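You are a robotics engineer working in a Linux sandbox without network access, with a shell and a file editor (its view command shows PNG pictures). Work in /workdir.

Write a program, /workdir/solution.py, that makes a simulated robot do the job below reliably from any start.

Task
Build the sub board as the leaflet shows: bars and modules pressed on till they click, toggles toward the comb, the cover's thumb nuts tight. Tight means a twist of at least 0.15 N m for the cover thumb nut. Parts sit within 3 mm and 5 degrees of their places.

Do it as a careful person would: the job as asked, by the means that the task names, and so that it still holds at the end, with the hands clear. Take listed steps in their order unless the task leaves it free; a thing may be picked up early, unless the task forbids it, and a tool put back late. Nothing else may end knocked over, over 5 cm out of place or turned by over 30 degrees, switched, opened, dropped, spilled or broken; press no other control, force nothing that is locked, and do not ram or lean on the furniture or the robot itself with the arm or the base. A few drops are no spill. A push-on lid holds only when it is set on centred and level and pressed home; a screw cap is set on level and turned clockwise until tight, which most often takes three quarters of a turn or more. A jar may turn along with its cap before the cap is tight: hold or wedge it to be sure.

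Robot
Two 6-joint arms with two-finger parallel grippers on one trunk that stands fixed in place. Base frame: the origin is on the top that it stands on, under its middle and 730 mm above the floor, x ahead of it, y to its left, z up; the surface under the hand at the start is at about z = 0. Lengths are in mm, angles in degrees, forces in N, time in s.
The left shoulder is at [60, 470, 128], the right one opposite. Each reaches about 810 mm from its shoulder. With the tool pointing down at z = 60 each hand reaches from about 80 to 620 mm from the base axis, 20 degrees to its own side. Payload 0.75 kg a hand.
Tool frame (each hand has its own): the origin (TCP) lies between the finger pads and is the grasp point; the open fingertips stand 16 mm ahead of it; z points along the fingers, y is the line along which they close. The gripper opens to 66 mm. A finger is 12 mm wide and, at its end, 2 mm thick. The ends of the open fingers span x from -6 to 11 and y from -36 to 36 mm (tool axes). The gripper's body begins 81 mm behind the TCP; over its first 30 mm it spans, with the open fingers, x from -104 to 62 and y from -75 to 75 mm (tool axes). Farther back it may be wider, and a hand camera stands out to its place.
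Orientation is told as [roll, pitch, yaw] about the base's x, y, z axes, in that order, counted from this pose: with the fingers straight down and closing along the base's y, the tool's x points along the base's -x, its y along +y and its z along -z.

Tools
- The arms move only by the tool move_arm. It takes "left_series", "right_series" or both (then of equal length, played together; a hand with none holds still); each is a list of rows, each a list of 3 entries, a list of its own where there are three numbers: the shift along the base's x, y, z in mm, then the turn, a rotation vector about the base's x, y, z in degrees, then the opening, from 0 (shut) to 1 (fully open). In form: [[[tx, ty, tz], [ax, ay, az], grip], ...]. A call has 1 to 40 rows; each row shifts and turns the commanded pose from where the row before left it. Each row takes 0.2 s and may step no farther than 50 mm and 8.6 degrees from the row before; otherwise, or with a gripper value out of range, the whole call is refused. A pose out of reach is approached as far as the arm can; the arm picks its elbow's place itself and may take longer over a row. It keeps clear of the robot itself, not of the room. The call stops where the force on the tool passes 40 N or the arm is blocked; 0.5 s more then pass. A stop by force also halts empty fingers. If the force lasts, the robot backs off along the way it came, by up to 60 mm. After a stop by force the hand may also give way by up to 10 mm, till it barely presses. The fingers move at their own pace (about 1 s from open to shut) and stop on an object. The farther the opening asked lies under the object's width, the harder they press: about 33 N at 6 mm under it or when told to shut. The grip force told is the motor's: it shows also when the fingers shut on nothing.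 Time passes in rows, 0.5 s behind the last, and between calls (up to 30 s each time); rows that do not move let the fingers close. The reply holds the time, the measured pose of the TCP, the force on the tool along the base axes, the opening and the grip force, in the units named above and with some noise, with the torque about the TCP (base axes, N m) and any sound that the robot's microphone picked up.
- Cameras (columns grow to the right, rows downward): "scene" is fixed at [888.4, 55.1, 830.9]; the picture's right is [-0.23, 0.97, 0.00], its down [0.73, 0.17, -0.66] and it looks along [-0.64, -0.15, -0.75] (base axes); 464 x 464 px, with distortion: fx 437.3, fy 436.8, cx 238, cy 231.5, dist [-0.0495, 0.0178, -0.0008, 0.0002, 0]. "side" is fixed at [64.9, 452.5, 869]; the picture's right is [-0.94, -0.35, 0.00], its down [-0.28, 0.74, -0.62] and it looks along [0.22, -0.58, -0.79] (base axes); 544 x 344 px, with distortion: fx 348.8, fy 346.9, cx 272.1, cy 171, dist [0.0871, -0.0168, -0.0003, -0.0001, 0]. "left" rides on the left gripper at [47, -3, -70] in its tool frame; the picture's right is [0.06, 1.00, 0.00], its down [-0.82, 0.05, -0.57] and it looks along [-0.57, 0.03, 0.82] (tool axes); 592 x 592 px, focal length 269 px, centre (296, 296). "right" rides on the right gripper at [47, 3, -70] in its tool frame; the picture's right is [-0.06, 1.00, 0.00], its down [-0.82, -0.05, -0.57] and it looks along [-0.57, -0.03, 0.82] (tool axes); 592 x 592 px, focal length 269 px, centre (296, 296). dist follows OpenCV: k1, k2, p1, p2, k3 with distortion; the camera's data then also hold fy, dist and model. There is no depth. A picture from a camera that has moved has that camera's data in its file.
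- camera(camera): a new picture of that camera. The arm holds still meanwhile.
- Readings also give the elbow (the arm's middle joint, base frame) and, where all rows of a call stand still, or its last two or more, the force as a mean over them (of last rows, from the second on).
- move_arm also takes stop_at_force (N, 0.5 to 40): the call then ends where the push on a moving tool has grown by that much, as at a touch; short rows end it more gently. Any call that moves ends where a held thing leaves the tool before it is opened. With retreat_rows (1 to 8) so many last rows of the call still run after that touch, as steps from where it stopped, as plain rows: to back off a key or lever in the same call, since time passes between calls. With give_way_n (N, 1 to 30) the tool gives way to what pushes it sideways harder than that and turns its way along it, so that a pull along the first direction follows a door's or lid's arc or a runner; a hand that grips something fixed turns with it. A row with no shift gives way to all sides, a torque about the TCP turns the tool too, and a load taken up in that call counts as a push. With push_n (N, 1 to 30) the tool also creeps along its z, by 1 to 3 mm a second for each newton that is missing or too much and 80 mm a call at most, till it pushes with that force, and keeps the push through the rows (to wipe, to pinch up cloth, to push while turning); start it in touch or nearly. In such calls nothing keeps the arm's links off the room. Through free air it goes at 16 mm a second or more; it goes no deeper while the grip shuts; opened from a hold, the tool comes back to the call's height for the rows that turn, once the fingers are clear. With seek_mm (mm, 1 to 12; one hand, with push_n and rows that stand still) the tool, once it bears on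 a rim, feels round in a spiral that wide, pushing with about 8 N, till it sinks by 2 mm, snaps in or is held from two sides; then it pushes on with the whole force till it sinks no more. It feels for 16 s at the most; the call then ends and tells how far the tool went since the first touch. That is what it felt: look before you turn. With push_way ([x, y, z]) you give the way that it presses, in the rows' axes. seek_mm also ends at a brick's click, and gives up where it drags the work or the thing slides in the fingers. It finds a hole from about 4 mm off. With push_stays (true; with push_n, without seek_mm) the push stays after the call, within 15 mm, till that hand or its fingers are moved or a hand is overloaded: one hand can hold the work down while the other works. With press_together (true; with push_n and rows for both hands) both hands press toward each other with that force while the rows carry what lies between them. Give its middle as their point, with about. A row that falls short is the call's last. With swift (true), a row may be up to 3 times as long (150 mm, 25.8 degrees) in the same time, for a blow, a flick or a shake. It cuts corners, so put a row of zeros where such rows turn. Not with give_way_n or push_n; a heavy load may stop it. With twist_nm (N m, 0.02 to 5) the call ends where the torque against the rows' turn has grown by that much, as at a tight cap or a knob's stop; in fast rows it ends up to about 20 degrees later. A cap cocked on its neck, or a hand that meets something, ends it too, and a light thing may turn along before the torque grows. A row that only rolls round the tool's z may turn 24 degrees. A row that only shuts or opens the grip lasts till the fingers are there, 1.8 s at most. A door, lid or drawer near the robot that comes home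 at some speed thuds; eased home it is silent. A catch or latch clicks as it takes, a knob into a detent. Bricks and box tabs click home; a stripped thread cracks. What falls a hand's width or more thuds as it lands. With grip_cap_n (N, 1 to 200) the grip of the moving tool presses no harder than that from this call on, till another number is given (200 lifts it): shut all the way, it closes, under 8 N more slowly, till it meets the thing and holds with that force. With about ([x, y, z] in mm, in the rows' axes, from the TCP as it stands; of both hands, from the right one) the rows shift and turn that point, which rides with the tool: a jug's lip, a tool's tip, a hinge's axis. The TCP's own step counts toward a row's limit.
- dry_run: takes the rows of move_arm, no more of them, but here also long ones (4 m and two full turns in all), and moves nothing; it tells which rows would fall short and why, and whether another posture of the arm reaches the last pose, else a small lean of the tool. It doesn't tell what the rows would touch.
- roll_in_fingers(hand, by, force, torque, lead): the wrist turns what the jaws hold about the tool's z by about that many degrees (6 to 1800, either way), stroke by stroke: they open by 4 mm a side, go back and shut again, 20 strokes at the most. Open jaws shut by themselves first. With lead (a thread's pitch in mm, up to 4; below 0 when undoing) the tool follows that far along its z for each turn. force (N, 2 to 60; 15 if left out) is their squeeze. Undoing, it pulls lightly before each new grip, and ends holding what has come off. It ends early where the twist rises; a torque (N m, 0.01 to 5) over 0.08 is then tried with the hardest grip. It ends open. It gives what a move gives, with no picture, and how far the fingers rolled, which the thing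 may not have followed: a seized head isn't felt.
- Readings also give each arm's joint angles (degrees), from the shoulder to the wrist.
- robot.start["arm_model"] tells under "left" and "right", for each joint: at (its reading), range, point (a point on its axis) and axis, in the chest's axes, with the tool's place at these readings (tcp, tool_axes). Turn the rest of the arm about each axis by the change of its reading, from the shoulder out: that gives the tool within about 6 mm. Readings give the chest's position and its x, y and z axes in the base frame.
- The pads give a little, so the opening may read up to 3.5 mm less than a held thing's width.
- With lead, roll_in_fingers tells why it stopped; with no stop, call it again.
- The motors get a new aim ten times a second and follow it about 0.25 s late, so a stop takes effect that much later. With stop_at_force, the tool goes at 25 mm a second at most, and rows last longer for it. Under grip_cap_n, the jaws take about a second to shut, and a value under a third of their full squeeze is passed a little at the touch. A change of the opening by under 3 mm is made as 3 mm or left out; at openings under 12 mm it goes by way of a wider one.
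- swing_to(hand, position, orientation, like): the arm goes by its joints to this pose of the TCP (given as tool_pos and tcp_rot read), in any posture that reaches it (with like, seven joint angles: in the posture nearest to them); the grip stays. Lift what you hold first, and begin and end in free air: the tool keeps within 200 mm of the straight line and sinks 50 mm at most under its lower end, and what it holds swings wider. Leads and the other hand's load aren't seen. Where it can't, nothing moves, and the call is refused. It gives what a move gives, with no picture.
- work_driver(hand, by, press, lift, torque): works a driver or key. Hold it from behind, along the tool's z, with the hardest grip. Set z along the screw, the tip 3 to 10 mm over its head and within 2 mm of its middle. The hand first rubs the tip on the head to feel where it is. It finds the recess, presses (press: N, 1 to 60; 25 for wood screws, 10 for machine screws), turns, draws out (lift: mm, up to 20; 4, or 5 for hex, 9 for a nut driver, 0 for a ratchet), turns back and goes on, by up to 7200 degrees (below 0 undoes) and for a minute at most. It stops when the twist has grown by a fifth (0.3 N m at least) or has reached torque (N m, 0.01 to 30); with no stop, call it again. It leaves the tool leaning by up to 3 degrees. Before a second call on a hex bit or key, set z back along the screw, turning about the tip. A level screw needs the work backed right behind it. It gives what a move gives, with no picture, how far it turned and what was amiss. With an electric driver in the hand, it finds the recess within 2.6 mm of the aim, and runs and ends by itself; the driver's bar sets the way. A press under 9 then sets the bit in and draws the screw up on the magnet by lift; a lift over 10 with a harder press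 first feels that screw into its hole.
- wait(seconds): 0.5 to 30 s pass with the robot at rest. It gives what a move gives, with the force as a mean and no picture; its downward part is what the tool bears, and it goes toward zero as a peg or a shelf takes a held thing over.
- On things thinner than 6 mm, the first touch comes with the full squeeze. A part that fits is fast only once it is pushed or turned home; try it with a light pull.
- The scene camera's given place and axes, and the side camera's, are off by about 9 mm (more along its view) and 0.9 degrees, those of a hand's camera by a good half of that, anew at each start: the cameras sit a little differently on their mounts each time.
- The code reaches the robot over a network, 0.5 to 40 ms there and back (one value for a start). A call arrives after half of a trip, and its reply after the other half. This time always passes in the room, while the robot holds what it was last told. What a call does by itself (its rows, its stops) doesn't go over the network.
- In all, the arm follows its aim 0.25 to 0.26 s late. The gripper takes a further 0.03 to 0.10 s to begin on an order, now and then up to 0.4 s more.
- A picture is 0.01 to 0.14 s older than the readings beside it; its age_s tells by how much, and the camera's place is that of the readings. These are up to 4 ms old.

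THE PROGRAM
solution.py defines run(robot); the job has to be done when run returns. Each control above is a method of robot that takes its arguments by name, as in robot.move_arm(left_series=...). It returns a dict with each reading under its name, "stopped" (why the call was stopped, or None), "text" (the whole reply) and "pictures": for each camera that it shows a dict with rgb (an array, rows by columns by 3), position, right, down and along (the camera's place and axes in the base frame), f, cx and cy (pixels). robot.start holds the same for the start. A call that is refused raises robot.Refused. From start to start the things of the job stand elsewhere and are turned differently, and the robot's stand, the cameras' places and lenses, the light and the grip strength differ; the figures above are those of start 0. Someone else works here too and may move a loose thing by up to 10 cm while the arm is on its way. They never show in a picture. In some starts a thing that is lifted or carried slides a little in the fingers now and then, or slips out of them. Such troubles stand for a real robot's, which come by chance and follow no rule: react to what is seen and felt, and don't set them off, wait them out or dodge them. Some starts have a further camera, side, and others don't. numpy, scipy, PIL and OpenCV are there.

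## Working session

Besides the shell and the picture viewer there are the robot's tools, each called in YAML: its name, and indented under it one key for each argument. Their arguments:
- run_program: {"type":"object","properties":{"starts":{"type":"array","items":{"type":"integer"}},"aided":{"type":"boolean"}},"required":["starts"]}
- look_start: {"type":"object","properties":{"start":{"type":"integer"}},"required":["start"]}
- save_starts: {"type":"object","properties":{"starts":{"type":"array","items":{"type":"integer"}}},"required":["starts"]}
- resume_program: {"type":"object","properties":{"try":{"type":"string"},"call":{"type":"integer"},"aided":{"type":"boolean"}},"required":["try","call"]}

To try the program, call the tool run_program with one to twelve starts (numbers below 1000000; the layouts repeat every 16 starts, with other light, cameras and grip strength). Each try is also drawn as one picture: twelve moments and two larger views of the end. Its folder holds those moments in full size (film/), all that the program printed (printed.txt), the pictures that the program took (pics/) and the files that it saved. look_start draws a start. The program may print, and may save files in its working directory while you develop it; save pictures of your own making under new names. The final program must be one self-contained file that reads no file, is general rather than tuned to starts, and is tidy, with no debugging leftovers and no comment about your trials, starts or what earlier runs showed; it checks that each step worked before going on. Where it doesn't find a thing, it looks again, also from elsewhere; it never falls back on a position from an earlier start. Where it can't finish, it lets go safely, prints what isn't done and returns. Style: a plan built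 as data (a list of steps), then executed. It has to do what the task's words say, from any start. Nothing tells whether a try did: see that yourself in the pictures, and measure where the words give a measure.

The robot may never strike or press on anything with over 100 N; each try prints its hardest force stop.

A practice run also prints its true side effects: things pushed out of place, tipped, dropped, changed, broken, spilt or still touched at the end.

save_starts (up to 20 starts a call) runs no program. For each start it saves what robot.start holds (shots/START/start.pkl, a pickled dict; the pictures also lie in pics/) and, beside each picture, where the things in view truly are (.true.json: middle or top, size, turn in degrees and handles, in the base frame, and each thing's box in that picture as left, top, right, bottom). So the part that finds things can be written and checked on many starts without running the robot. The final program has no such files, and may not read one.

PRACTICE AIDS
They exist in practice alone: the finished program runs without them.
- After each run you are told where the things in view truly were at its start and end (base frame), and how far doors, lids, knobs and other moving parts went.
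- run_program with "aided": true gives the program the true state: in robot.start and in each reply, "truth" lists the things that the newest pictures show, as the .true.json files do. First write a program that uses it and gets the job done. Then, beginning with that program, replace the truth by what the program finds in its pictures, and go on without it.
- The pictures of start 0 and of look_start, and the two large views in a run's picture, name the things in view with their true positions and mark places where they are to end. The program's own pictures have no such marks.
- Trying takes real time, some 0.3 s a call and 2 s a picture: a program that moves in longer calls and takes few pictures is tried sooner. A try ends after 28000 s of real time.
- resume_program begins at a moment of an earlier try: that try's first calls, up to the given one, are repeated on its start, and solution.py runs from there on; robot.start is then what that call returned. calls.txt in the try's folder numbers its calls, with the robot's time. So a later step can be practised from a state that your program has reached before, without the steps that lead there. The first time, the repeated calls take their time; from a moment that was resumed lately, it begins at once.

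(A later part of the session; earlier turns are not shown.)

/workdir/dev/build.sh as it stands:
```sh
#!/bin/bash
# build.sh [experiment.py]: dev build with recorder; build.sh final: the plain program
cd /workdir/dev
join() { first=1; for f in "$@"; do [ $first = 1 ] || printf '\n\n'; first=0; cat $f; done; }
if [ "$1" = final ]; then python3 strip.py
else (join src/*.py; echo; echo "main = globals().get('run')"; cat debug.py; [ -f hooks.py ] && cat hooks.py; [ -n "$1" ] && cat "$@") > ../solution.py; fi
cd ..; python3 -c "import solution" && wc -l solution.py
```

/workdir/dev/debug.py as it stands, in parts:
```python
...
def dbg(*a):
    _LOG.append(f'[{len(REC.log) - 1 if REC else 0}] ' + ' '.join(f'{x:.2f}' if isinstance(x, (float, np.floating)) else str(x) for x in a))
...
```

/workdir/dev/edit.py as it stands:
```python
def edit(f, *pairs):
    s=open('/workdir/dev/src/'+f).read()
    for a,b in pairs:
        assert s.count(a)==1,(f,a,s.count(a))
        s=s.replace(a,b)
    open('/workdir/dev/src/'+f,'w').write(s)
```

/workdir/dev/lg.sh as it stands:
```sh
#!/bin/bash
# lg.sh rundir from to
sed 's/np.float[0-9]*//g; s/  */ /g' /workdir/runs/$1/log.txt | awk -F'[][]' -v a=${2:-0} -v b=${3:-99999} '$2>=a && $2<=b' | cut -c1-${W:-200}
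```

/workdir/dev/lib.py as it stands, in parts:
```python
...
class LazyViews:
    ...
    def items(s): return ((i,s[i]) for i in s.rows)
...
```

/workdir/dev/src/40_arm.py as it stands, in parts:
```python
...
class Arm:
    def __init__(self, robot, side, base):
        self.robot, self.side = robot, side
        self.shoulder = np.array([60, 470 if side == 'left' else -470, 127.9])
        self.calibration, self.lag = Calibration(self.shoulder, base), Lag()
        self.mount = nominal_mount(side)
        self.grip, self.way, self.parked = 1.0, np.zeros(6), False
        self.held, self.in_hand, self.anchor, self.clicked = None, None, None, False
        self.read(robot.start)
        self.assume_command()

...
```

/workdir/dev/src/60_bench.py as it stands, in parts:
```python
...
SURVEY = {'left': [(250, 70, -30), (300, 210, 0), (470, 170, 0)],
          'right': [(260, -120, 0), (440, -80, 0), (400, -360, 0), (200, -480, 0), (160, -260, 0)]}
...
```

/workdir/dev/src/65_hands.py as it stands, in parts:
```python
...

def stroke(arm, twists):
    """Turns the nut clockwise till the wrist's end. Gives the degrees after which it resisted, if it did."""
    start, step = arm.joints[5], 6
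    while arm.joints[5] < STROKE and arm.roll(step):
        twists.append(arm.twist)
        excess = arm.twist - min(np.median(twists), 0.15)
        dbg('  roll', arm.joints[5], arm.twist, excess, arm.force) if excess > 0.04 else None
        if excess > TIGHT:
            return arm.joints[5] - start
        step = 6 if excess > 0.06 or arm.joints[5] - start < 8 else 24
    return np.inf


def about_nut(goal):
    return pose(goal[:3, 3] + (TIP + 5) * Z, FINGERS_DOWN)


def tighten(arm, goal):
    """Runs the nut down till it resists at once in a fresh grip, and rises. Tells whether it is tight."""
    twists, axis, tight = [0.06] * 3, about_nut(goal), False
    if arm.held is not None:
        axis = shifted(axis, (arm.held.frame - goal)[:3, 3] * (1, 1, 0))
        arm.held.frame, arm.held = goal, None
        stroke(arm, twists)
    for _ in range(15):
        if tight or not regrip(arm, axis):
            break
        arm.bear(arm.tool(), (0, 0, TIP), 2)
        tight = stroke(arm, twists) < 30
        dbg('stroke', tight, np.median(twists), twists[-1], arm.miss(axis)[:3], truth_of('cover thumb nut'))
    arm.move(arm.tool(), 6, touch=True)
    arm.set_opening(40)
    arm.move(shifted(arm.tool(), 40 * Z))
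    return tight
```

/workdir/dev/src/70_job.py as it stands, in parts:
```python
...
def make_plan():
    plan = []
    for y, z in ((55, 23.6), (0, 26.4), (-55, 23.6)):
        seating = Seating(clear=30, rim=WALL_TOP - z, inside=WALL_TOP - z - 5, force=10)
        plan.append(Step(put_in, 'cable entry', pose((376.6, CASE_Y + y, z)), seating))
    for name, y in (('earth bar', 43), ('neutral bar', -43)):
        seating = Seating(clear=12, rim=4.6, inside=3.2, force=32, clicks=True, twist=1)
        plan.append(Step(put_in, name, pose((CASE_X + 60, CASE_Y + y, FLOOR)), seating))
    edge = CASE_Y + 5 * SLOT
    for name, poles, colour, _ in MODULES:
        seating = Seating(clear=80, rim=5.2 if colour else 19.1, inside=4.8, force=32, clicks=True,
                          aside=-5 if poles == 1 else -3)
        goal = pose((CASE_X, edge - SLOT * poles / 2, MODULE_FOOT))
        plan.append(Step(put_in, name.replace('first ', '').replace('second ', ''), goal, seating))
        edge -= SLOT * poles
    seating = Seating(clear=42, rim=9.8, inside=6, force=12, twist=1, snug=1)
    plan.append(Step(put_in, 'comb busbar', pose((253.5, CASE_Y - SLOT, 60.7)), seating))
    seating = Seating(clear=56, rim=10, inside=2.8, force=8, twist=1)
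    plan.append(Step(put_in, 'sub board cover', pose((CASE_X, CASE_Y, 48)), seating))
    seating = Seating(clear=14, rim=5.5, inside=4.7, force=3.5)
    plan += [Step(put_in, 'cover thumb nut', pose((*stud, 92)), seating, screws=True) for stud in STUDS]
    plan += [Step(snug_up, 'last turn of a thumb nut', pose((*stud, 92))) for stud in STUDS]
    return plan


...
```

View /workdir/runs/025_start2012/film.png

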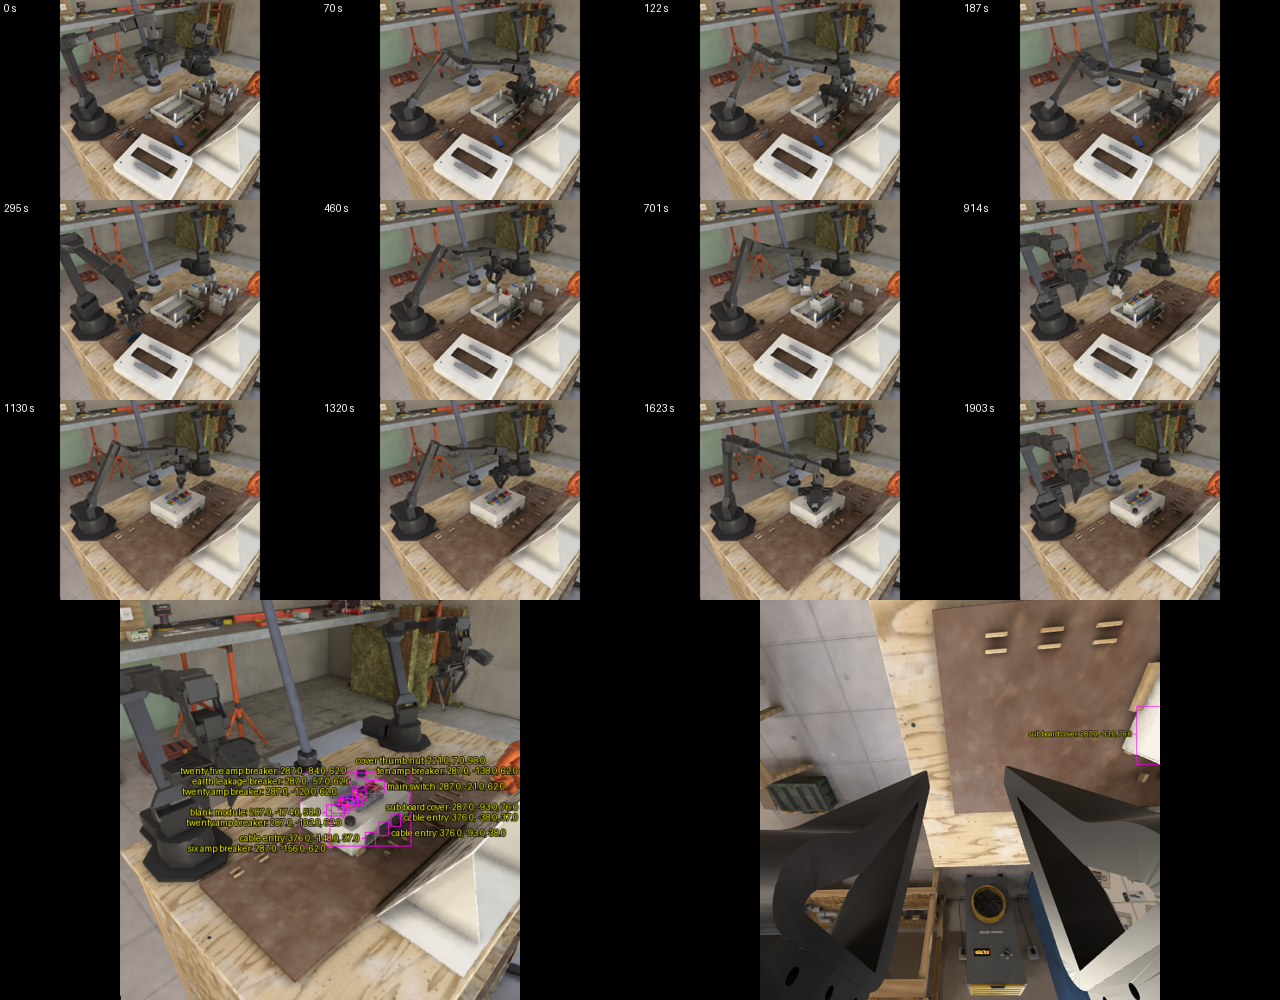

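```bash
cd /workdir/dev; W=150 ./lg.sh 025_start2010 960 1100 | grep -v "  roll\| roll" | head -50; echo; W=130 ./lg.sh 025_start2015 1019 1130 | grep -v "in hand\|roll" | head -24; echo; W=130 ./lg.sh 025_start2012 908 1010 | grep -v "in hand\|roll\|SAID" | head -60
```

```text
[960] sunk [-2.09 -0.76 -5.69 -0.41 0.46 0.03] [3. 3.2 7.9] False
[961] steered [-2.1 -0.75 -5.59 -0.4 0.48 0.23] [0.1 0.9 9.6]
[962] wiggled [-1.83 -0.04 -5.71 -0.37 0.34 0.33] [-1.4 -0.5 8. ]
[963] sunk [-1.82 -0.15 -5.81 -0.37 0.33 0.13] [1.6 1.8 9.8] False
[964] steered [-1.83 -0.18 -5.79 -0.46 0.38 0.13] [3. 2.1 9.5]
[965] wiggled [-1.08 1.22 -5.3 0.02 0.21 -0.06] [-3.2 -6.3 4.3]
[966] sunk [-1.24 1.17 -5.26 -0.1 0.4 -0.06] [ 1.7 1.6 14. ] False
[967] steered [-1.19 1.05 -5.26 -0.15 0.31 -0.06] [-4.5 -6.8 6.1]
[968] wiggled [-1.49 0.64 -5.18 -0.16 0.1 0.33] [ 2.5 1.4 11. ]
[969] sunk [-1.59 0.62 -5.05 -0.24 0.37 0.04] [ 2.1 0.7 11.8] False
[971] in hand cover thumb nut 0 0.50 0.52 [-0.33 0.01 -0.52 0.02 0. 0. ] [ 0.07 0.08 -1.44 0.03 -0. 0. ] 
[974] lined up 3 [ 0.5 0.35 -1.62 0.07 0.01 -0.09]
[975] sunk [-1.06 -1.01 -5.64 -0.32 0.34 -0.11] [ 2.6 1.9 14.9] False
[976] wiggled [-0.67 0.54 -2.49 -0.19 0.18 0.38] [-2.9 -3.5 6.9]
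[977] in hand cover thumb nut 0 0.05 0.65 [ 0.27 -0.02 0.11 -0.01 -0.01 -0. ] [-1.03 -0.22 -3.58 -0.01 -0.01 -0. ] TAKEN
[977] by vision [ 1.07 -0.21 6.02 0.19 -0.2 -0.42] []
[979] in hand cover thumb nut 0 0.65 0.65 [ 0.05 -0.01 -0.08 -0. -0.02 0. ] [ 0.15 -0.01 -0.22 -0. -0.02 -0. ] 
[982] lined up 3 [-0.08 0.18 0.98 0.1 -0.12 -0.05]
[983] sunk [-0.19 -0.08 -5.89 -0.07 -0.01 0.03] [-0.2 0.5 11.7] False
[984] wiggled [-0.54 -3.18 -4.21 -0.77 0.77 0.13] [0.2 0.4 8. ]
[985] lowered [-0.05 0.08 -4.25 -0.22 0.33 0.04] [-6.8 -7.7 5. ]
[986] in hand cover thumb nut 0 0.68 0.67 [-0.09 -0.07 -0.1 -0. -0.02 -0. ] [-0.09 -0.07 -0.11 -0.01 -0.02 -0. ] 
[986] by vision [ 1.56 3.04 4.52 0.19 -0.33 -0.01] []
[1004] regrip 22.50 [-0.52 1.62 1.52 0.14 -0.18 -0.01]
[1024] stroke False 0.04 0.03 [ 0.1 -1.15 0.98] []
[1033] regrip 26.00 [-6.39 5.75 -0.59 0.25 0.13 0.8 ]
[1054] stroke False 0.04 -0.03 [ 1.14 -3.56 1.15] []
[1063] regrip 25.80 [ 3.9 -3.87 -1.3 -0.48 0.3 -0.52]
[1078] stroke False 0.04 0.00 [ 5.21 1.2 -3.45] []
[1086] regrip 4.10 [-0.89 1.68 -0.5 0.31 -0.04 0.34]
[1093] RESULT cover thumb nut 0 0.02 0.09 [-4.77 -5.49 -0.7 1.13 -1.24 -0.01] []
[1095] RESULT cover thumb nut 0 0.02 0.08 [-4.85 -5.25 -0.41 1.39 -1.55 0. ] []
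[1097] RESULT cover thumb nut 0 0.02 0.07 [ 5.53 -0.8 2.96 0.31 -1.99 -0.01] []
[1097] MISHAP cover thumb nut it does not sit in its place
[1097] LEG cover thumb nut 0 right [ 1.25 -2.17 10.5 ] True [ 354.03 -193.63 92.07] [ 354. -193. 92.] 0.06

[1019] seek cover thumb nut 0 140 120 []
[1024] seek cover thumb nut 0 290 -90 []
[1029] seek cover thumb nut 0 320 370 []
[1034] seek cover thumb nut 0 240 -290 [('cover thumb nut 0', array([ 202.62, -529.17, 13.4 ]))]
[1034] LEG cover thumb nut 0 right [ 0. 0. 10.5] False [ 203.91 -526.03 20.65] [ 480. -412. 27.45] 28.76
[1039] examine cover thumb nut 0 [((0.37), (0.26)), ((0.18), (0.28))] 0.26 48.17 [ 1.25 -2.82 -4.83 0.58 -1.26 0.45]
[1039] local search ((0.73489374), (0.367601861521583), array([ 304.5 , -551.47, 8.04]))
[1039] LEG cover thumb nut 0 right [-0. 0. 8.5] False [ 304.5 -551.47 16.04] [ 430. -488. 27.45] 29.99
[1044] examine cover thumb nut 0 [((-0.99), (0.05)), ((-0.98), (0.05))] 0.05 41.90 [ -6.07 0.53 -16.85 156.37 88.08 -0.35]
[1044] local search None
[1048] seek cover thumb nut 0 304.50 -551.47 [('cover thumb nut 0', array([ 203.54, -532.01, 14.57]))]
[1048] LEG cover thumb nut 0 right [0. 0. 8.5] False [ 208.71 -535.49 19.58] [ 430. -488. 27.45] 23.74
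[1052] examine cover thumb nut 0 [((0.17), (0.29)), ((0.28), (0.37))] 0.41 43.12 [ -11.89 5.52 -12.49 62.47 -104.01 -129.43]
[1052] local search ((0.37750044), (0.5972462351208216), array([ 202.97, -530.51, 12.44]))
[1052] LEG cover thumb nut 0 right [ 0. 0. 10.5] False [ 202.32 -522.54 12.42] [ 350. -480. 14.96] 44.90
[1057] examine cover thumb nut 0 [((0.48), (0.63)), ((0.34), (0.41))] 0.64 47.38 [ 0.24 1.12 -0.85 -0.04 -0. -2.65]
[1060] descent [-0.24 0.56 0.15 -0.19 -0.01 0.18] [ 0. -0.8 4. ]
[1061] grip 23.20 25 [-0.08 0.61 0.38 -0.09 0.14 0.23]
[1067] set down [-2.13 -1.13 -0.25 0.18 0.54 0.43] [-8.6 2.3 12.5]
[1070] LEG cover thumb nut 0 right [-2.17 1.25 10.5 ] True [ 352.19 -478.91 14.96] [ 354. -193. 92.] 0.00
[1075] examine cover thumb nut 0 [((0.71), (0.69)), ((0.67), (0.49))] 0.77 45.23 [-0.8 0.15 -0.08 -0.03 -0.05 -0. ]
[1078] descent [ 0.83 -0.32 1.04 -0.26 0.17 0.05] [1.2 0.9 3.4]
[1079] grip 23.80 25 [ 1.11 0.52 2.65 -0.14 -0.03 0.06]
[1087] lined up 2 [-0.36 -0.1 -1.39 -0.07 0.24 0.13]

[908] MISHAP cover thumb nut the way is blocked
[914] examine cover thumb nut 0 [((0.69), (0.41)), ((0.7), (0.3))] 0.36 32.00 [-0.6 -0.05 -0.27 -0.02 -0.01 -0. ]
[914] drag cover thumb nut 0 [ 178.66 -413.56 29.82] 30.00 [ 0. 30. 0.] [7.52]
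[918] dragged 4.00 0.00 [-0.2 0.32 -3.1 -0.02 -0.03 -0.14] [1.4 0.9 3.2]
[919] dragged 2.80 0.00 [ 0.3 0.42 -2.3 -0.02 -0.03 -0.14] [ 0.5 -0.6 3.2]
[920] dragged 1.60 0.00 [ 0. 0.33 -1.61 -0.01 -0.03 -0.13] [0.3 1.2 3.1]
[921] dragged 0.40 0.00 [ 0. 0.33 -1.11 -0.01 -0.03 -0.13] [ 1.3 -0.1 10.7]
[922] dragged 0.40 0.24 [-0.17 -2.93 -1.24 0.72 -0.17 0.03] [-2.3 -6.8 12.9]
[923] dragged 0.40 0.48 [ -1.86 -14.87 -1.67 0.09 0.15 0.27] [-2.6 -2.1 8.8]
[924] dragged 0.40 0.72 [ -1.41 -22.16 -0.02 -0.17 -0.04 0.3 ] [-3.1 -2.3 2.1]
[925] dragged -0.80 0.72 [ -1.56 -22.17 0.6 -0.22 0.15 0.27] [4.3 2.7 7.4]
[926] dragged -2.00 0.72 [ -1.59 -22.6 1.2 -0.34 0.22 0.26] [ 4.9 3.3 12.7]
[927] dragged -2.00 0.96 [ 0.12 -28.19 2.45 -0.36 -0.11 0.02] [-3.8 -3.3 1.8]
[928] dragged -3.20 0.96 [ -0.14 -29.15 3.84 -0.15 -0.16 0.14] [-4.2 -2.5 1.5]
[929] dragged -4.40 0.96 [ -0.9 -29.25 4.85 -0.19 0.04 0.11] [-3.8 -2.4 2.2]
[930] dragged -5.60 0.96 [ -0.16 -29. 6.84 -0.07 -0.04 0.13] [ 0.8 -0.5 3.5]
[931] dragged -6.80 0.96 [ 0.37 -28.89 7.53 -0.04 -0.13 0.15] [2.1 1.1 4. ]
[932] MISHAP cover thumb nut there is no way to take hold of it
[937] seek cover thumb nut 0 171.46 -411.85 [('cover thumb nut 0', array([ 171.29, -403.94, 10.29]))]
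[937] LEG cover thumb nut 0 right [ 0. 0. 10.5] False [ 171.17 -403.7 2.3 ] [ 350. -480. 14.96] 15.73
[943] MISHAP cover thumb nut the way is blocked
[943] LEG cover thumb nut 0 right [ 0. 0. 10.5] False [ 171.17 -403.7 2.3 ] [ 350. -480. 14.96] 15.73
[950] MISHAP cover thumb nut the way is blocked
[956] examine cover thumb nut 0 [((0.56), (0.31)), ((0.7), (0.23))] 0.31 30.35 [ 1.2 6.27 -2.34 -1.77 -0.89 0.03]
[956] local search ((0.7614382), (0.3819225235052606), array([ 171.23, -403.03, 11.14]))
[956] drag cover thumb nut 0 [ 176.83 -399.74 37.71] 30.00 [ 0. 30. 0.] [11.48]
[960] dragged 4.00 0.00 [ 0.44 -0.13 -3.65 0.39 -0.21 0.5 ] [0.8 1.1 3.4]
[961] dragged 2.80 0.00 [ 0.54 -0.13 -2.66 0.4 -0.21 0.5 ] [0.2 0.7 3.5]
[962] dragged 1.60 0.00 [-0.16 -0.41 -1.36 0.4 -0.21 0.5 ] [0.2 0.2 4.1]
[963] dragged 0.40 0.00 [-1.38 -0.74 -1.51 -0.15 0.41 0.36] [ 4.4 2.7 -1.4]
[964] dragged -0.80 0.00 [-0.89 0.49 -0.03 0.22 0.15 0.18] [ 1.4 -1.7 14.8]
[965] dragged -0.80 0.24 [-2.88 -4.64 -0.75 0.65 0.35 0.3 ] [-2.7 -5.6 13.7]
[966] dragged -0.80 0.48 [ -3.09 -15.71 -0.29 0.14 0.4 0.3 ] [-1.1 -0.5 9.8]
[967] dragged -0.80 0.72 [ -1.01 -21.73 0.97 0.19 0.29 0.32] [-4.4 -2.6 4.5]
[968] dragged -2.00 0.72 [ -0.78 -22.02 1.26 0.06 0.11 0.02] [2.3 1.7 8.5]
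[969] dragged -2.00 0.96 [ -1.22 -29.24 2.12 0.1 0. 0.13] [-3.9 -3. 5.5]
[970] dragged -3.20 0.96 [ -0.92 -30.14 2.11 0.19 0.04 0.24] [1.8 1.7 7.6]
[971] dragged -4.40 0.96 [ -1.26 -30.69 2.62 0. 0.17 0.33] [ 1.6 3. 12.6]
[972] MISHAP cover thumb nut there is no way to take hold of it
[977] seek cover thumb nut 0 171.29 -403.94 [('cover thumb nut 0', array([ 171.88, -398.89, 13.62]))]
[981] examine cover thumb nut 0 [((0.63), (0.61)), ((0.42), (0.48))] 0.69 37.61 [ 0.07 -0.22 -0.31 0.17 -0.14 1.06]
[981] drag cover thumb nut 0 [ 179.82 -399.98 40.05] 30.00 [ 0. 30. 0.] [13.83]
[985] dragged 4.00 0.00 [ 0.31 -0.18 -3.64 0.08 -0.06 0.03] [1.2 0.2 3.4]
[986] dragged 2.80 0.00 [ 1.14 0.24 -2.45 0.13 -0.15 0.04] [1.1 0.7 4. ]
[987] dragged 1.60 0.00 [ 0.82 0.13 -1.15 0.09 -0.06 0.04] [0.4 0.9 3.8]
[988] dragged 0.40 0.00 [ 1.32 0.54 -0.14 0.09 -0.06 0.04] [-0.1 0. 2.6]
[989] dragged -0.80 0.00 [ 0.95 0.16 0.84 0.06 -0.19 -0.15] [-3. -2.1 1.1]
[990] dragged -2.00 0.00 [ 0.19 -0.27 1.65 -0.12 -0.06 -0.16] [-3.9 -1.2 1.5]
[991] dragged -3.20 0.00 [-0.07 -0.17 3.04 -0.07 -0.15 0.05] [-3.4 -3.1 2.8]
[992] dragged -4.40 0.00 [-0.28 -0.07 3.44 -0.15 -0.19 -0.05] [ 2.3 1.6 12.6]
[993] dragged -4.40 0.24 [ 0.31 -3.16 3.09 0.47 -0.56 0.19] [-3.8 -8.3 15.2]
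[994] dragged -4.40 0.48 [ 2.54 -13.56 2.42 0.2 -0.95 0.01] [-4.7 -4.6 17.2]
[995] dragged -4.40 0.72 [ 2.06 -23.73 3.91 -0.22 -0.63 0.21] [-3.7 0.5 7.5]
[996] dragged -5.60 0.72 [ 2.01 -24.13 4.42 -0.31 -0.46 -0. ] [-0.3 6.2 11.8]
[997] dragged -5.60 0.96 [ 0.35 -28.88 5.52 -0.06 -0.11 0. ] [-3.3 -3.4 2. ]
[998] dragged -6.80 0.96 [ -0.5 -29.2 6.04 -0.16 0.06 -0.01] [-4. -2.7 2.6]
[999] MISHAP cover thumb nut there is no way to take hold of it
[1004] seek cover thumb nut 0 171.88 -398.89 [('cover thumb nut 0', array([ 171.14, -384.81, 10.46]))]
[1004] LEG cover thumb nut 0 right [-0. -0. 8.5] False [ 170.83 -385.16 18.45] [ 430. -488. 27.45] 29.90
[1008] examine cover thumb nut 0 [((0.79), (0.67)), ((0.73), (0.63))] 0.76 54.00 [ 0.49 0.11 -1.9 -2.55 2.26 0.01]
```

```bash
cd /workdir/dev; cat > z17.py <<'E'
import re,glob,os,numpy as np
for d in sorted(glob.glob('/workdir/runs/02[25]_*')):
    L=[re.sub(r'\s+',' ',re.sub(r'np.float\d*','',l)) for l in open(d+'/log.txt')]
    k=[i for i,l in enumerate(L) if 'CHECKPOINT sub board cover' in l]
    if not k: continue
    out=''
    for l in L[k[0]+1:]:
        if ' lined up' in l: out+=' L'
        elif ' wiggled' in l: out+='w'
        elif 'by vision' in l: v=np.array(l.split('[')[2].split(']')[0].split(),float); out+=' (%.1f %.1f %.1f)'%tuple(v[:3])
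        elif ' stroke ' in l: out+=('T%s '%l.split()[4]) if 'True' in l else 's'
        elif 'MISHAP' in l: out+=' M'
        elif 'CHECKPOINT' in l: out+=' |'
    print(os.path.basename(d)[9:],out)
E
python3 z17.py
```

```text
1008  L (0.5 0.4 0.9)sssssssT0.32  | L (0.1 0.2 2.1)sssssssT0.38  |T0.51  |T0.41  |
1009  L (0.4 -0.2 1.0)sssssssT0.49  | L (0.1 -0.1 1.4)sssssssT0.38  |T0.50  |T0.49  |
1011  Lw (0.4 0.3 1.0)sssssssT0.35  | L (0.2 1.1 0.9)sssssssT0.34  |T0.45  |T0.37  |
1012  L (0.5 -0.0 1.2)ssssssssT0.40  | Lw (0.8 0.7 5.3) L (1.2 -0.8 1.4)sssssssT0.37  |T0.36  |T0.43  |
1014  Lw (0.3 0.2 1.4)sssssssT0.35  | L (-0.1 1.3 1.4)sssssssT0.41  |T0.44  |T0.38  |
1016  L (0.8 0.3 2.6)sssssssT0.37  | L (0.0 0.2 1.9)sssssssT0.40  |T0.38  |T0.43  |
1019  L (-0.1 0.2 2.0)sssssssT0.41  | L (0.9 -0.6 2.7)sssssssT0.37  |T0.36  |T0.42  |
1020  L (0.2 -0.1 2.0)sssssssT0.33  | M M M M M M M M M M M M M M M M M M M M
1022  L (0.3 0.4 2.0)sssssssT0.36  | L (0.2 -0.4 1.8)sssssssT0.42  |ssT0.44  |T0.42  |
2002  L (0.4 -0.2 1.6)sssssssT0.34  | L (0.0 0.2 3.4)sssssssT0.34  |T0.43  |T0.38  |
2005  L (0.5 -0.1 1.5)sssssssT0.33  | Lw (1.2 -0.7 2.0)sssssssT0.42  |sT0.48  |sT0.45  |
2006  L (0.4 0.0 1.9)sssssssT0.33  | L (-0.3 -0.4 2.2)sssssssT0.34  |T0.46  |T0.36  |
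2007  Lw (0.2 -0.7 2.3)sssssssT0.44  | L (0.3 0.3 1.9)ssssssssT0.51  |T0.41  |T0.44  |
2009  Lww (1.1 0.3 1.1)sssssssT0.32  | L (-0.4 0.0 2.2)sssssssT0.35  |ssssT0.47  |T0.37  |
2010  L (-0.1 -0.1 1.6)sssssssT0.36  | Lwww Lw (1.1 -0.2 6.0) Lw (1.6 3.0 4.5)sss M L (0.1 0.3 3.4)sssssssT0.32  |T0.34  |T0.34  |
2011  Lw (0.4 -0.4 2.4)sssssssT0.38  | L (0.9 -0.7 2.1)sssssssT0.34  |T0.38  |sT0.63  |
2012  L (0.6 -0.6 1.7)sssssssT0.47  | M M M M M M M L (0.3 -0.2 2.8)sssssssT0.37  |T0.34  |T0.39  |
2013  L (0.0 -0.3 1.8)sssssssT0.41  | L (0.2 0.3 1.4)sssssssT0.36  |T0.42  |sssssssT0.43  |
2015  L (0.0 -0.2 1.9)sssssssT0.40  | L (0.2 0.8 1.5)sssssssT0.45  |T0.44  |T0.46  |
```

```bash
cd /workdir/dev; W=120 ./lg.sh 025_start2013 1255 1404 | head -90; W=120 ./lg.sh 025_start2009 1205 1280 | head -50
```

```text
[1258] regrip 23.80 [ 0.6 -0.32 0.32 -0.26 0.13 0.01]
[1260] roll -140.31 0.14 0.08 [ 1.7 5.1 -0.8]
[1261] roll -135.28 0.28 0.22 [ 6.1 13. 1.9]
[1262] roll -130.19 0.42 0.32 [ 5.4 16.4 3. ]
[1262] stroke True 0.10 0.42 [1.68 0.27 0.45] []
[1265] CHECKPOINT last turn of a thumb nut
[1276] regrip 23.20 [-1.26 -0.82 1.19 -0.08 0.05 -0.04]
[1278] roll -141.81 0.22 0.16 [6.6 7.5 0.6]
[1279] roll -135.97 0.29 0.23 [ 1. 1.7 -0.5]
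[1280] roll -130.75 0.39 0.25 [6.1 5.1 0.8]
[1281] roll -124.65 0.36 0.21 [6.1 5.6 1.6]
[1282] roll -118.46 0.32 0.17 [2.1 0.2 0.6]
[1285] roll -63.26 0.23 0.08 [-0.4 -6.5 4.8]
[1286] SAID ['stopped in row 1 (right hand): the held thing left the tool; the commanded pose is now the measured one']
[1286] stroke False 0.22 0.23 [-5.31 18.01 2.26] []
[1295] regrip 24.10 [-0.74 0.13 -0.65 -0.18 0.1 0.01]
[1297] roll -141.16 0.36 0.21 [5.3 4.1 0.6]
[1299] roll -110.78 0.33 0.18 [7.3 6.7 2.1]
[1301] roll -80.94 0.42 0.27 [5.3 0.6 2.6]
[1303] roll -48.90 0.21 0.06 [ -6. -10.3 5.4]
[1305] SAID ['stopped in row 3 (right hand): the held thing left the tool; the commanded pose is now the measured one']
[1305] stroke False 0.21 0.12 [ 4.64 17.23 -1.23] []
[1314] regrip 23.80 [-1.25 -0.73 -0.86 -0.06 0.09 0.11]
[1318] roll -110.35 0.50 0.35 [ 5. 0.5 10.1]
[1318] stroke False 0.19 0.50 [-8.8 3.46 -0.68] []
[1327] regrip 23.80 [ 0.32 -0.76 0.16 -0.24 -0.11 0.14]
[1329] roll -140.84 0.33 0.18 [-2. -2.8 2.8]
[1331] roll -110.82 0.30 0.15 [ 2.1 -1.1 10.2]
[1332] roll -104.21 0.23 0.08 [ 4.1 -0.4 8.8]
[1333] roll -100.23 0.51 0.36 [ 2.6 -0.9 10.8]
[1333] stroke False 0.22 0.51 [-5.58 3.55 0.75] []
[1342] regrip 23.80 [ 0.64 -0.41 -0.07 -0.05 -0.5 0.08]
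[1344] roll -141.55 0.33 0.18 [-1.1 -0.7 5.2]
[1346] roll -111.04 0.27 0.12 [4.8 1.8 8.7]
[1347] roll -104.55 0.24 0.09 [2.5 0.1 8.8]
[1348] roll -99.82 0.40 0.25 [ 1.8 -1.6 4.9]
[1349] roll -95.51 0.63 0.48 [4. 0.1 8.2]
[1349] stroke False 0.23 0.63 [-5.29 3.87 0.25] []
[1354] regrip 23.80 [ 0.36 -0.74 0.48 0.47 -0.07 -0.46]
[1356] roll -141.36 0.42 0.27 [-2.1 -4.3 1.1]
[1357] roll -134.59 0.27 0.12 [ 1.2 -0.2 4.4]
[1360] roll -81.23 0.31 0.16 [-1. -8.7 9. ]
[1362] SAID ['stopped in row 3 (right hand): the held thing left the tool; the commanded pose is now the measured one']
[1362] stroke False 0.23 0.06 [-3.44 18.92 3.44] []
[1371] regrip 23.80 [ 7.3 -0.01 2.93 0.94 -0.78 0.15]
[1375] roll -110.56 0.54 0.39 [ 1.7 -10. 5.1]
[1375] stroke False 0.23 0.54 [ 3.79 -2.45 3.55] []
[1384] regrip 0.00 [17.56 -3.62 -2.34 0.47 -1.83 -0.8 ]
[1398] regrip 23.50 [ 0.91 -0.51 1.28 0.1 -0.33 0.14]
[1400] roll -143.30 0.43 0.37 [-1.9 -4. 1.9]
[1400] stroke True 0.06 0.43 [ 0.77 -0.57 1.37] []
[1403] CHECKPOINT last turn of a thumb nut
[1404] cpu 147.11
[1211] RESULT cover thumb nut 0 0.72 0.75 [ 0.63 -0.13 -0.88 -0.87 1.08 0. ] []
[1211] CHECKPOINT cover thumb nut
[1221] regrip 23.90 [ 0.99 -0.4 1.71 -0.02 -0.14 -0.23]
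[1223] roll -140.91 0.22 0.16 [0. 1.1 6.1]
[1224] roll -135.11 0.27 0.21 [0. 0.3 6.5]
[1225] roll -129.67 0.33 0.20 [ 0.6 -0.9 7.5]
[1226] roll -123.75 0.36 0.21 [-0.5 0.2 4.6]
[1227] roll -118.10 0.42 0.27 [ 0. -1.9 4.2]
[1228] roll -112.52 0.49 0.34 [-0.2 -2. 4.3]
[1228] stroke False 0.27 0.49 [ 1.45 -0.18 2.23] []
[1235] regrip 23.90 [ 0.69 -0.64 -1.48 -0.16 -0.11 0.1 ]
[1237] roll -141.33 0.28 0.13 [-2.5 -8.2 -2.6]
[1238] roll -134.91 0.30 0.15 [-0.4 -5.5 -0.6]
[1239] roll -128.99 0.24 0.09 [-0.1 -0.7 0. ]
[1240] roll -122.97 0.26 0.11 [ 2.1 4.2 -0.6]
[1244] SAID ['stopped in row 3 (right hand): the held thing left the tool; the commanded pose is now the measured one']
[1244] stroke False 0.25 0.14 [-11.79 10.39 -3.63] []
[1252] regrip 23.90 [ 0.95 -0.36 0.25 0.08 0.07 0.14]
[1254] roll -141.36 0.28 0.13 [ 4.9 13.6 2.7]
[1255] roll -135.55 0.31 0.16 [ 4.9 13.6 2.3]
[1256] roll -129.19 0.26 0.11 [ 4.2 10.3 2.7]
[1257] roll -123.00 0.23 0.08 [ 5.1 13.8 2.2]
[1258] roll -116.54 0.24 0.09 [ 3.4 12.7 2.5]
[1260] roll -87.76 0.42 0.27 [3.6 4.9 0.6]
[1261] roll -81.39 0.38 0.23 [ 5.3 11.8 2.9]
[1263] roll -50.72 0.35 0.20 [1.8 1.7 5.1]
[1264] roll -45.43 0.50 0.35 [ 0.5 -3.5 3.9]
[1264] stroke False 0.26 0.50 [-4.13 7.53 0.34] []
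[1270] regrip 23.20 [ 0.7 -0.51 0.13 -0.04 -0.12 0.08]
[1272] roll -142.42 0.39 0.24 [ 4.1 9.3 10.1]
[1273] roll -136.04 0.29 0.14 [ 2.9 8.1 10. ]
[1274] roll -129.86 0.29 0.14 [2.1 5.3 6.2]
[1276] roll -99.59 0.25 0.10 [ 5.2 8.3 10.1]
[1277] roll -94.82 0.50 0.35 [ 3.1 -1.2 6.3]
[1277] stroke False 0.27 0.50 [-7.81 1.99 0.95] []
```

```bash
cd /workdir/dev; cat > z18.py <<'E'
import re,glob,os,numpy as np
for d in sorted(glob.glob('/workdir/runs/02[25]_*')):
    L=[re.sub(r'\s+',' ',re.sub(r'np.float\d*','',l)) for l in open(d+'/log.txt')]
    k=[i for i,l in enumerate(L) if 'CHECKPOINT sub board cover' in l]
    if not k: continue
    out=''; seq=[]; base=None; free=[]
    for l in L[k[0]+1:]:
        w=l.split()
        if w[1]=='regrip': seq=[]
        elif w[1]=='roll': seq.append(float(w[3]))
        elif w[1]=='stroke':
            if max(seq,default=0)>0.24: out+=' '+','.join('%d'%round(100*x) for x in seq[-7:])+('T' if w[2]=='True' else 'f')
            else: base=w[3]; free.append(max(seq,default=0))
        elif 'CHECKPOINT' in l: out+=f' b{base} |' if base else ' |'; base=None
    print(os.path.basename(d)[9:],'maxfree',max(free),out[:330])
E
python3 z18.py
```

```text
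1008 maxfree 0.11  14,15,20,22,22,24,32f 32T b0.03 | 7,7,7,13,20,23,31f 38T b0.03 | 32,31,35,43,51T | 41T |
1009 maxfree 0.1  17,19,20,26,25,32,39f 30,49T b0.04 | 24,27,36f 20,27,24,27,38T b0.04 | 30,50T | 19,34,35,49T |
1011 maxfree 0.1  23,26,23,24,28,27,36f 35T b0.04 | 9,20,27,34f 34T b0.04 | 25,28,33,45T | 32,37T |
1012 maxfree 0.11  19,21,23,21,25,28,29f 24,28,23,24,28,29,34f 40T b0.04 | 7,7,7,35f 28,37T b0.03 | 24,36T | 29,32,38,43T |
1014 maxfree 0.1  17,23,26,27,20,28,34f 30,32,35T b0.04 | 9,9,8,20,27,36f 41T b0.04 | 22,32,39,44T | 38T |
1016 maxfree 0.1  15,11,20,20,19,30,37f 37T b0.03 | 25,27,39f 40T b0.04 | 38T | 43T |
1019 maxfree 0.11  20,27,30,25,26,25,33f 24,19,10,28,41T b0.04 | 9,27,30,41f 37T b0.04 | 36T | 42T |
1020 maxfree 0.08  22,23,24,28,29,31,39f 24,30,33T b0.04 |
1022 maxfree 0.1  20,26,20,27,31,28,44f 27,32,31,36T b0.03 | 8,8,9,28,39f 42T b0.03 | 22,17,28,34,43,44f 19,30,36,31,32,35,64f 38,32,44T | 42T |
2002 maxfree 0.1  14,19,21,29,29,27,33f 34T b0.04 | 18,26,33f 29,34T b0.04 | 31,43T | 15,38T |
2005 maxfree 0.1  21,17,22,23,28,25,36f 16,20,33T b0.04 | 9,9,17,22,32f 13,23,28,42T b0.03 | 28,17,31,37,40,34,28f 48T | 27,19,22,32,41,28,67f 38,45T |
2006 maxfree 0.11  19,16,17,18,26,30,33f 25,33T b0.03 | 10,34f 34T b0.04 | 22,32,46T | 36T |
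2007 maxfree 0.11  18,20,21,24,26,27,33f 17,30,44T b0.04 | 25,23,24,21,22,32,36f 22,10,51f 51T b0.04 | 17,30,41T | 44T |
2009 maxfree 0.1  20,17,12,16,19,20,42f 24,32,15,32T b0.04 | 9,9,25,29,33f 35T b0.04 | 22,27,33,36,42,49f 28,30,24,26f 26,23,24,42,38,35,50f 39,29,29,25,50f 47T | 37T |
2010 maxfree 0.15  15,17,22,21,24,29,37f 36T b0.04 | 9,22,18,18,25,28,18f 10,16,14,15,28,31,32f 32T b0.03 | 34T | 34T |
2011 maxfree 0.12  21,25,20,25,22,31,37f 38T b0.04 | 9,10,10,39f 34T b0.05 | 34,38T | 24,33,32,28,39,38,46f 36,34,25,39,63T |
2012 maxfree 0.1  32,29,32,21,21,23,22f 31,13,47T b0.04 | 24,27,20,29,23,30,42f 37T b0.05 | 34T | 39T |
2013 maxfree 0.1  30,28,28,29,28,30,42f 14,29,41T b0.03 | 7,17,18,24,29,32f 36T b0.03 | 14,28,42T | 22,29,39,36,32,23f 36,33,42,21f 50f 33,30,23,51f 33,27,24,40,63f 42,27,31f 54f 43T |
2015 maxfree 0.11  28,31,31,25,29,29,41f 15,40T b0.04 | 7,16,19,25,33f 28,22,45T b0.03 | 18,44T | 11,24,46T |
```

```bash
cd /workdir/dev; cat > /tmp/e.py <<'E'
import sys; sys.path.insert(0,'/workdir/dev')
from edit import edit
edit('40_arm.py',
("""        self.held, self.in_hand, self.anchor, self.clicked = None, None, None, False
""","""        self.held, self.in_hand, self.anchor, self.clicked = None, None, None, False
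        self.twists = [0.06] * 3
"""))
edit('65_hands.py',
("def stroke(arm, twists):\n    \"\"\"Turns the nut clockwise till the wrist's end. Gives the degrees after which it resisted, if it did.\"\"\"",
 "def stroke(arm):\n    \"\"\"Turns the nut clockwise till the wrist's end. Gives the degrees after which it resisted, if it did.\n\n    The usual twist of all strokes so far is taken for the wrist's own friction.\"\"\""),
("""        twists.append(arm.twist)
        excess = arm.twist - min(np.median(twists), 0.15)
""","""        arm.twists.append(arm.twist)
        excess = arm.twist - min(np.median(arm.twists), 0.15)
"""),
("""    twists, axis, tight = [0.06] * 3, about_nut(goal), False
""","""    axis, tight = about_nut(goal), False
"""),
("""        stroke(arm, twists)
""","""        stroke(arm)
"""),
("""        tight = stroke(arm, twists) < 30
        dbg('stroke', tight, np.median(twists), twists[-1],""","""        tight = stroke(arm) < 30
        dbg('stroke', tight, np.median(arm.twists), arm.twists[-1],"""))
edit('70_job.py',("rim=5.5, inside=4.7","rim=5.5, inside=4"))
E
python3 /tmp/e.py; ./build.sh final; python3 lint.py; ./build.sh; cat > ev2.sh <<'E'
#!/bin/bash
# ev2.sh RUNPREFIX : events per run
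for d in /workdir/runs/$1_*; do echo "== $(basename $d) $(cat $d/printed.txt | head -3 | cut -c1-200)"; grep -E "MISHAP|drag |passed its limit|SURVEY|Traceback" $d/log.txt | sed 's/np.float[0-9]*//g; s/  */ /g; s/MISHAP //; s/the fingers did not get hold of it/NOHOLD/; s/it slipped from the fingers/SLIP/; s/there is no way to take hold of it/NOWAY/; s/drag \(.*\) \[.*/DRAG/; s/SAID.*limit/LIMIT/' | cut -c1-60 | head -20 | tr '\n' ';'; echo " seeks $(grep -c '\] seek' $d/log.txt)"; done
E
chmod +x ev2.sh; for d in ../runs/025_*; do grep -h RESULT $d/log.txt | awk '{print}' ; done | python3 -c "
import sys,re,numpy as np,collections
D=collections.defaultdict(list)
for l in sys.stdin:
    m=re.match(r'\[\d+\] RESULT (.*?) (\d\.\d\d) (\d\.\d\d) \[(.*?)\]',l)
    if m: D[re.sub(r' \d|first |second ','',m[1])].append([float(m[2]),float(m[3]),*map(float,m[4].split())])
for k,v in D.items(): v=np.array(v); print('%-26s'%k,len(v),'min near %.2f'%v[:,0].min(),'max|miss|',np.abs(v[:,2:]).max(0).round(1))
"
```

```text
2345 solution.py
long []
2428 solution.py
cable entry                30 min near 0.51 max|miss| [0.6 0.8 1.1 1.3 2.7 0.5]
earth bar                  10 min near 0.58 max|miss| [0.9 0.3 0.6 0.7 3.9 0.4]
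neutral bar                10 min near 0.53 max|miss| [0.7 0.4 0.6 1.2 3.4 0.5]
main switch                10 min near 0.50 max|miss| [0.2 1.6 0.5 0.6 0.4 0.2]
earth leakage breaker      10 min near 0.63 max|miss| [0.2 0.9 0.4 1.2 0.4 0.5]
twenty five amp breaker    10 min near 0.71 max|miss| [0.3 0.5 0.7 0.7 0.4 0.2]
twenty amp breaker         20 min near 0.66 max|miss| [0.6 0.7 0.7 1.3 0.4 0.2]
ten amp breaker            10 min near 0.72 max|miss| [0.4 0.6 0.4 1.4 0.4 0.1]
six amp breaker            10 min near 0.72 max|miss| [0.3 0.4 0.2 0.7 0.2 0.2]
blank module               10 min near 0.65 max|miss| [0.3 0.5 0.7 1.2 0.3 0.3]
comb busbar                10 min near 0.30 max|miss| [1.4 1.  1.4 2.1 1.5 0.9]
sub board cover            10 min near 0.56 max|miss| [1.2 0.9 0.4 0.3 1.1 0.5]
cover thumb nut            23 min near 0.02 max|miss| [5.5 5.5 3.5 4.8 4.  0. ]
```

```bash
cd /workdir/runs; grep -E "RESULT (earth|neutral) bar" 02[0125]_*/log.txt | sed 's/np.float[0-9]*//g; s/  */ /g; s#/log.txt##; s/RESULT//; s/_start/ /' | awk '{print}' | python3 -c "
import sys,re
for l in sys.stdin:
    m=re.match(r'(\d+ \d+):\[\d+\]\s+(\w+) bar \S+ \S+ \[(.*?)\] (.*)',l); v=list(map(float,m[3].split()))
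    if abs(v[4])>1.8 or abs(v[3])>1.8: print(m[1],m[2],v,m[4])
"; grep -cE "RESULT (earth|neutral) bar" 02[0125]_*/log.txt | wc -l;  grep -E "RESULT cable" 02[0125]_*/log.txt | sed 's/np.float[0-9]*//g; s/  */ /g; s#/log.txt##; s/RESULT//; s/_start/ /' | python3 -c "
import sys,re
for l in sys.stdin:
    m=re.match(r'(\d+ \d+):\[\d+\]\s+cable entry \d \S+ \S+ \[(.*?)\] (.*)',l); v=list(map(float,m[2].split()))
    if abs(v[4])>2.2 or abs(v[3])>2.2: print(m[1],'entry',v,m[3])
"
```

```text
32Traceback (most recent call last):
  File "<string>", line 4, in <module>
    m=re.match(r'(\d+ \d+):\[\d+\]\s+(\w+) bar \S+ \S+ \[(.*?)\] (.*)',l); v=list(map(float,m[3].split()))
                                                                                            ~^^^
TypeError: 'NoneType' object is not subscriptable
Traceback (most recent call last):
  File "<string>", line 4, in <module>
    m=re.match(r'(\d+ \d+):\[\d+\]\s+cable entry \d \S+ \S+ \[(.*?)\] (.*)',l); v=list(map(float,m[2].split()))
                                                                                                 ~^^^
TypeError: 'NoneType' object is not subscriptable
```

```bash
cd /workdir/runs; python3 - <<'E'
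import glob,re
for f in sorted(glob.glob('02[0125]_*/log.txt')):
    for l in open(f):
        l=re.sub(r'\s+',' ',re.sub(r'np.float\d*','',l))
        m=re.match(r'\[(\d+)\] RESULT (earth bar|neutral bar|cable entry \d) .*?\[(.*?)\] (.*)',l)
        if m:
            v=list(map(float,m[3].split()))
            if max(abs(v[3]),abs(v[4]))>2: print(f[:-8],m[1],m[2],v,m[4])
E
```

```text
020_start10 201 earth bar [-0.77, -0.11, 0.76, -0.42, 2.87, 0.4] [([348.0, 0.0, 32.0], 90.0, 0)] 
020_start10 353 neutral bar [-0.7, -0.16, 0.24, -0.47, 3.06, -0.08] [([348.0, -86.0, 32.0], -90.0, 0)] 
020_start3 112 cable entry 2 [-0.21, -0.23, 0.17, -0.33, -2.3, 0.01] [([376.0, -38.0, 35.0], -90.0, 0), ([376.0, -93.0, 38.0], 90.0, 2)] 
020_start3 311 neutral bar [-0.66, -0.37, 0.61, -1.05, 2.76, 0.09] [([348.0, -136.0, 32.0], 90.0, 0)] 
020_start5 293 neutral bar [-0.74, -0.12, 0.24, -0.42, 2.87, -0.09] [([348.0, -136.0, 32.0], -90.0, 0)] 
021_start1 232 neutral bar [-0.82, -0.12, 0.53, -0.36, 3.34, 0.16] [(349, -136, 32, 90, 0)] 
021_start10 114 cable entry 2 [-0.27, 0.71, 0.61, -0.45, -2.3, 0.02] [(376, 13, 35, 90, 0), (376, -42, 38, -90, 2)] 
021_start10 177 earth bar [-0.84, 0.29, 0.36, 0.01, 2.89, -0.18] [(348, 0, 32, -90, 0)] 
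021_start10 314 neutral bar [-0.64, -0.13, 0.43, -0.77, 2.8, -0.1] [(348, -86, 32, -90, 0)] 
021_start11 140 cable entry 1 [-0.26, 0.3, 0.38, -0.3, -2.36, -0.01] [(376, -43, 38, -90, 2), (377, 11, 35, -90, 0)] 
021_start11 404 earth bar [-0.74, -0.47, 0.89, -1.47, 2.37, -0.23] [(348, 0, 32, 90, 0)] 
021_start11 493 neutral bar [-0.62, -0.19, -0.03, -0.05, 2.71, -0.13] [(348, -86, 32, 90, 0)] 
021_start12 268 neutral bar [-0.79, -0.2, -0.01, -0.37, 2.98, -0.11] [(348, -136, 32, 90, 0)] 
021_start13 101 cable entry 2 [-0.2, 0.47, 0.19, -0.17, -2.53, -0.15] [(377, 11, 35, 90, 0), (376, -43, 38, 90, 2)] 
021_start13 210 earth bar [-0.59, 0.08, 0.64, 0.29, 2.36, 0.43] [(348, 0, 32, 90, 0)] 
021_start15 110 cable entry 1 [0.22, 0.46, -0.28, -0.91, 2.44, 0.25] [(377, -38, 35, 90, 0), (377, -92, 38, -90, 2), (377, -147, 35, -90, 0)] 
021_start2 76 cable entry 2 [-0.29, 0.16, 1.1, 0.21, -2.02, -0.21] [(377, -88, 35, 90, 0), (376, -142, 38, -90, 1)] 
021_start2 155 earth bar [-0.84, -0.3, 0.66, -1.18, 3.38, 0.1] [(348, -100, 32, -90, 0)] 
021_start2 184 neutral bar [-0.71, -0.13, 0.42, -0.22, 3.25, 0.04] [(348, -186, 32, -90, 0)] 
021_start7 99 cable entry 2 [-0.23, 0.8, 0.2, -0.64, -2.95, 0.02] [(377, -92, 38, 90, 3), (376, -37, 35, 90, 0)] 
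021_start7 320 neutral bar [-0.54, -0.16, 0.4, -0.98, 2.3, -0.12] [(348, -136, 32, -90, 0)] 
022_start1008 260 neutral bar [-0.53, -0.17, -0.1, 0.15, 2.13, 0.4] [] 
022_start1009 210 neutral bar [-0.61, -0.49, 0.55, -1.41, 2.94, 0.09] [] 
022_start1011 135 cable entry 1 [0.16, 0.36, -0.08, -0.59, 2.18, 0.28] [] 
022_start1011 253 neutral bar [-0.68, -0.3, 0.09, -0.54, 2.58, 0.07] [] 
022_start1012 128 cable entry 0 [-0.14, 0.11, -0.46, -1.2, 2.46, 0.36] [] 
022_start1012 297 neutral bar [-0.76, -0.07, 0.16, 0.62, 3.09, 0.12] [] 
022_start1014 83 cable entry 0 [-0.18, -0.22, 0.22, 0.17, -2.72, 0.03] [] 
022_start1014 297 neutral bar [-0.71, -0.25, 0.45, -0.81, 3.32, -0.16] [] 
022_start1016 333 neutral bar [-0.86, -0.28, 0.27, -0.48, 3.42, 0.21] [] 
022_start1017 73 cable entry 0 [-0.3, 0.6, 0.48, 0.8, -2.33, -0.06] [] 
022_start1019 413 neutral bar [-0.57, -0.21, 0.5, -0.67, 2.87, 0.01] [] 
022_start1020 210 neutral bar [-0.57, -0.32, 0.77, -1.33, 2.38, -0.36] [] 
022_start1022 107 cable entry 0 [-0.19, 0.48, 0.54, -0.31, -2.95, -0.03] [] 
022_start1022 265 neutral bar [-0.58, -0.34, 0.69, -1.43, 2.56, -0.04] [] 
025_start2002 157 earth bar [-0.58, -0.06, 0.5, -0.4, 2.09, 0.04] [] 
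025_start2002 189 neutral bar [-0.73, -0.21, 0.38, -0.65, 3.45, -0.22] [] 
025_start2005 198 earth bar [-0.48, -0.07, 0.38, -0.35, 2.24, 0.24] [] 
025_start2007 501 neutral bar [-0.69, -0.24, 0.37, -0.08, 3.04, 0.25] [] 
025_start2009 120 cable entry 2 [-0.14, 0.15, 0.39, 0.24, -2.74, -0.13] [] 
025_start2009 329 neutral bar [-0.6, -0.44, 0.62, -0.93, 2.86, -0.48] [] 
025_start2010 105 cable entry 2 [-0.2, 0.64, 0.25, -0.01, -2.7, 0.11] [] 
025_start2010 167 earth bar [-0.78, 0.26, 0.45, 0.07, 2.95, -0.38] [] 
025_start2011 124 cable entry 2 [-0.28, 0.24, 0.25, 0.01, -2.11, 0.15] [] 
025_start2012 78 cable entry 1 [-0.22, 0.53, 0.31, 0.01, -2.36, 0.02] [] 
025_start2012 208 neutral bar [-0.3, -0.26, 0.36, -1.22, 2.16, 0.2] [] 
025_start2013 205 earth bar [-0.9, 0.16, 0.52, 0.44, 3.93, 0.12] [] 
025_start2013 272 neutral bar [-0.57, -0.04, 0.52, -0.02, 2.45, 0.01] [] 
025_start2015 86 cable entry 2 [-0.11, 0.78, 0.22, 0.3, -2.72, 0.09] [] 
```

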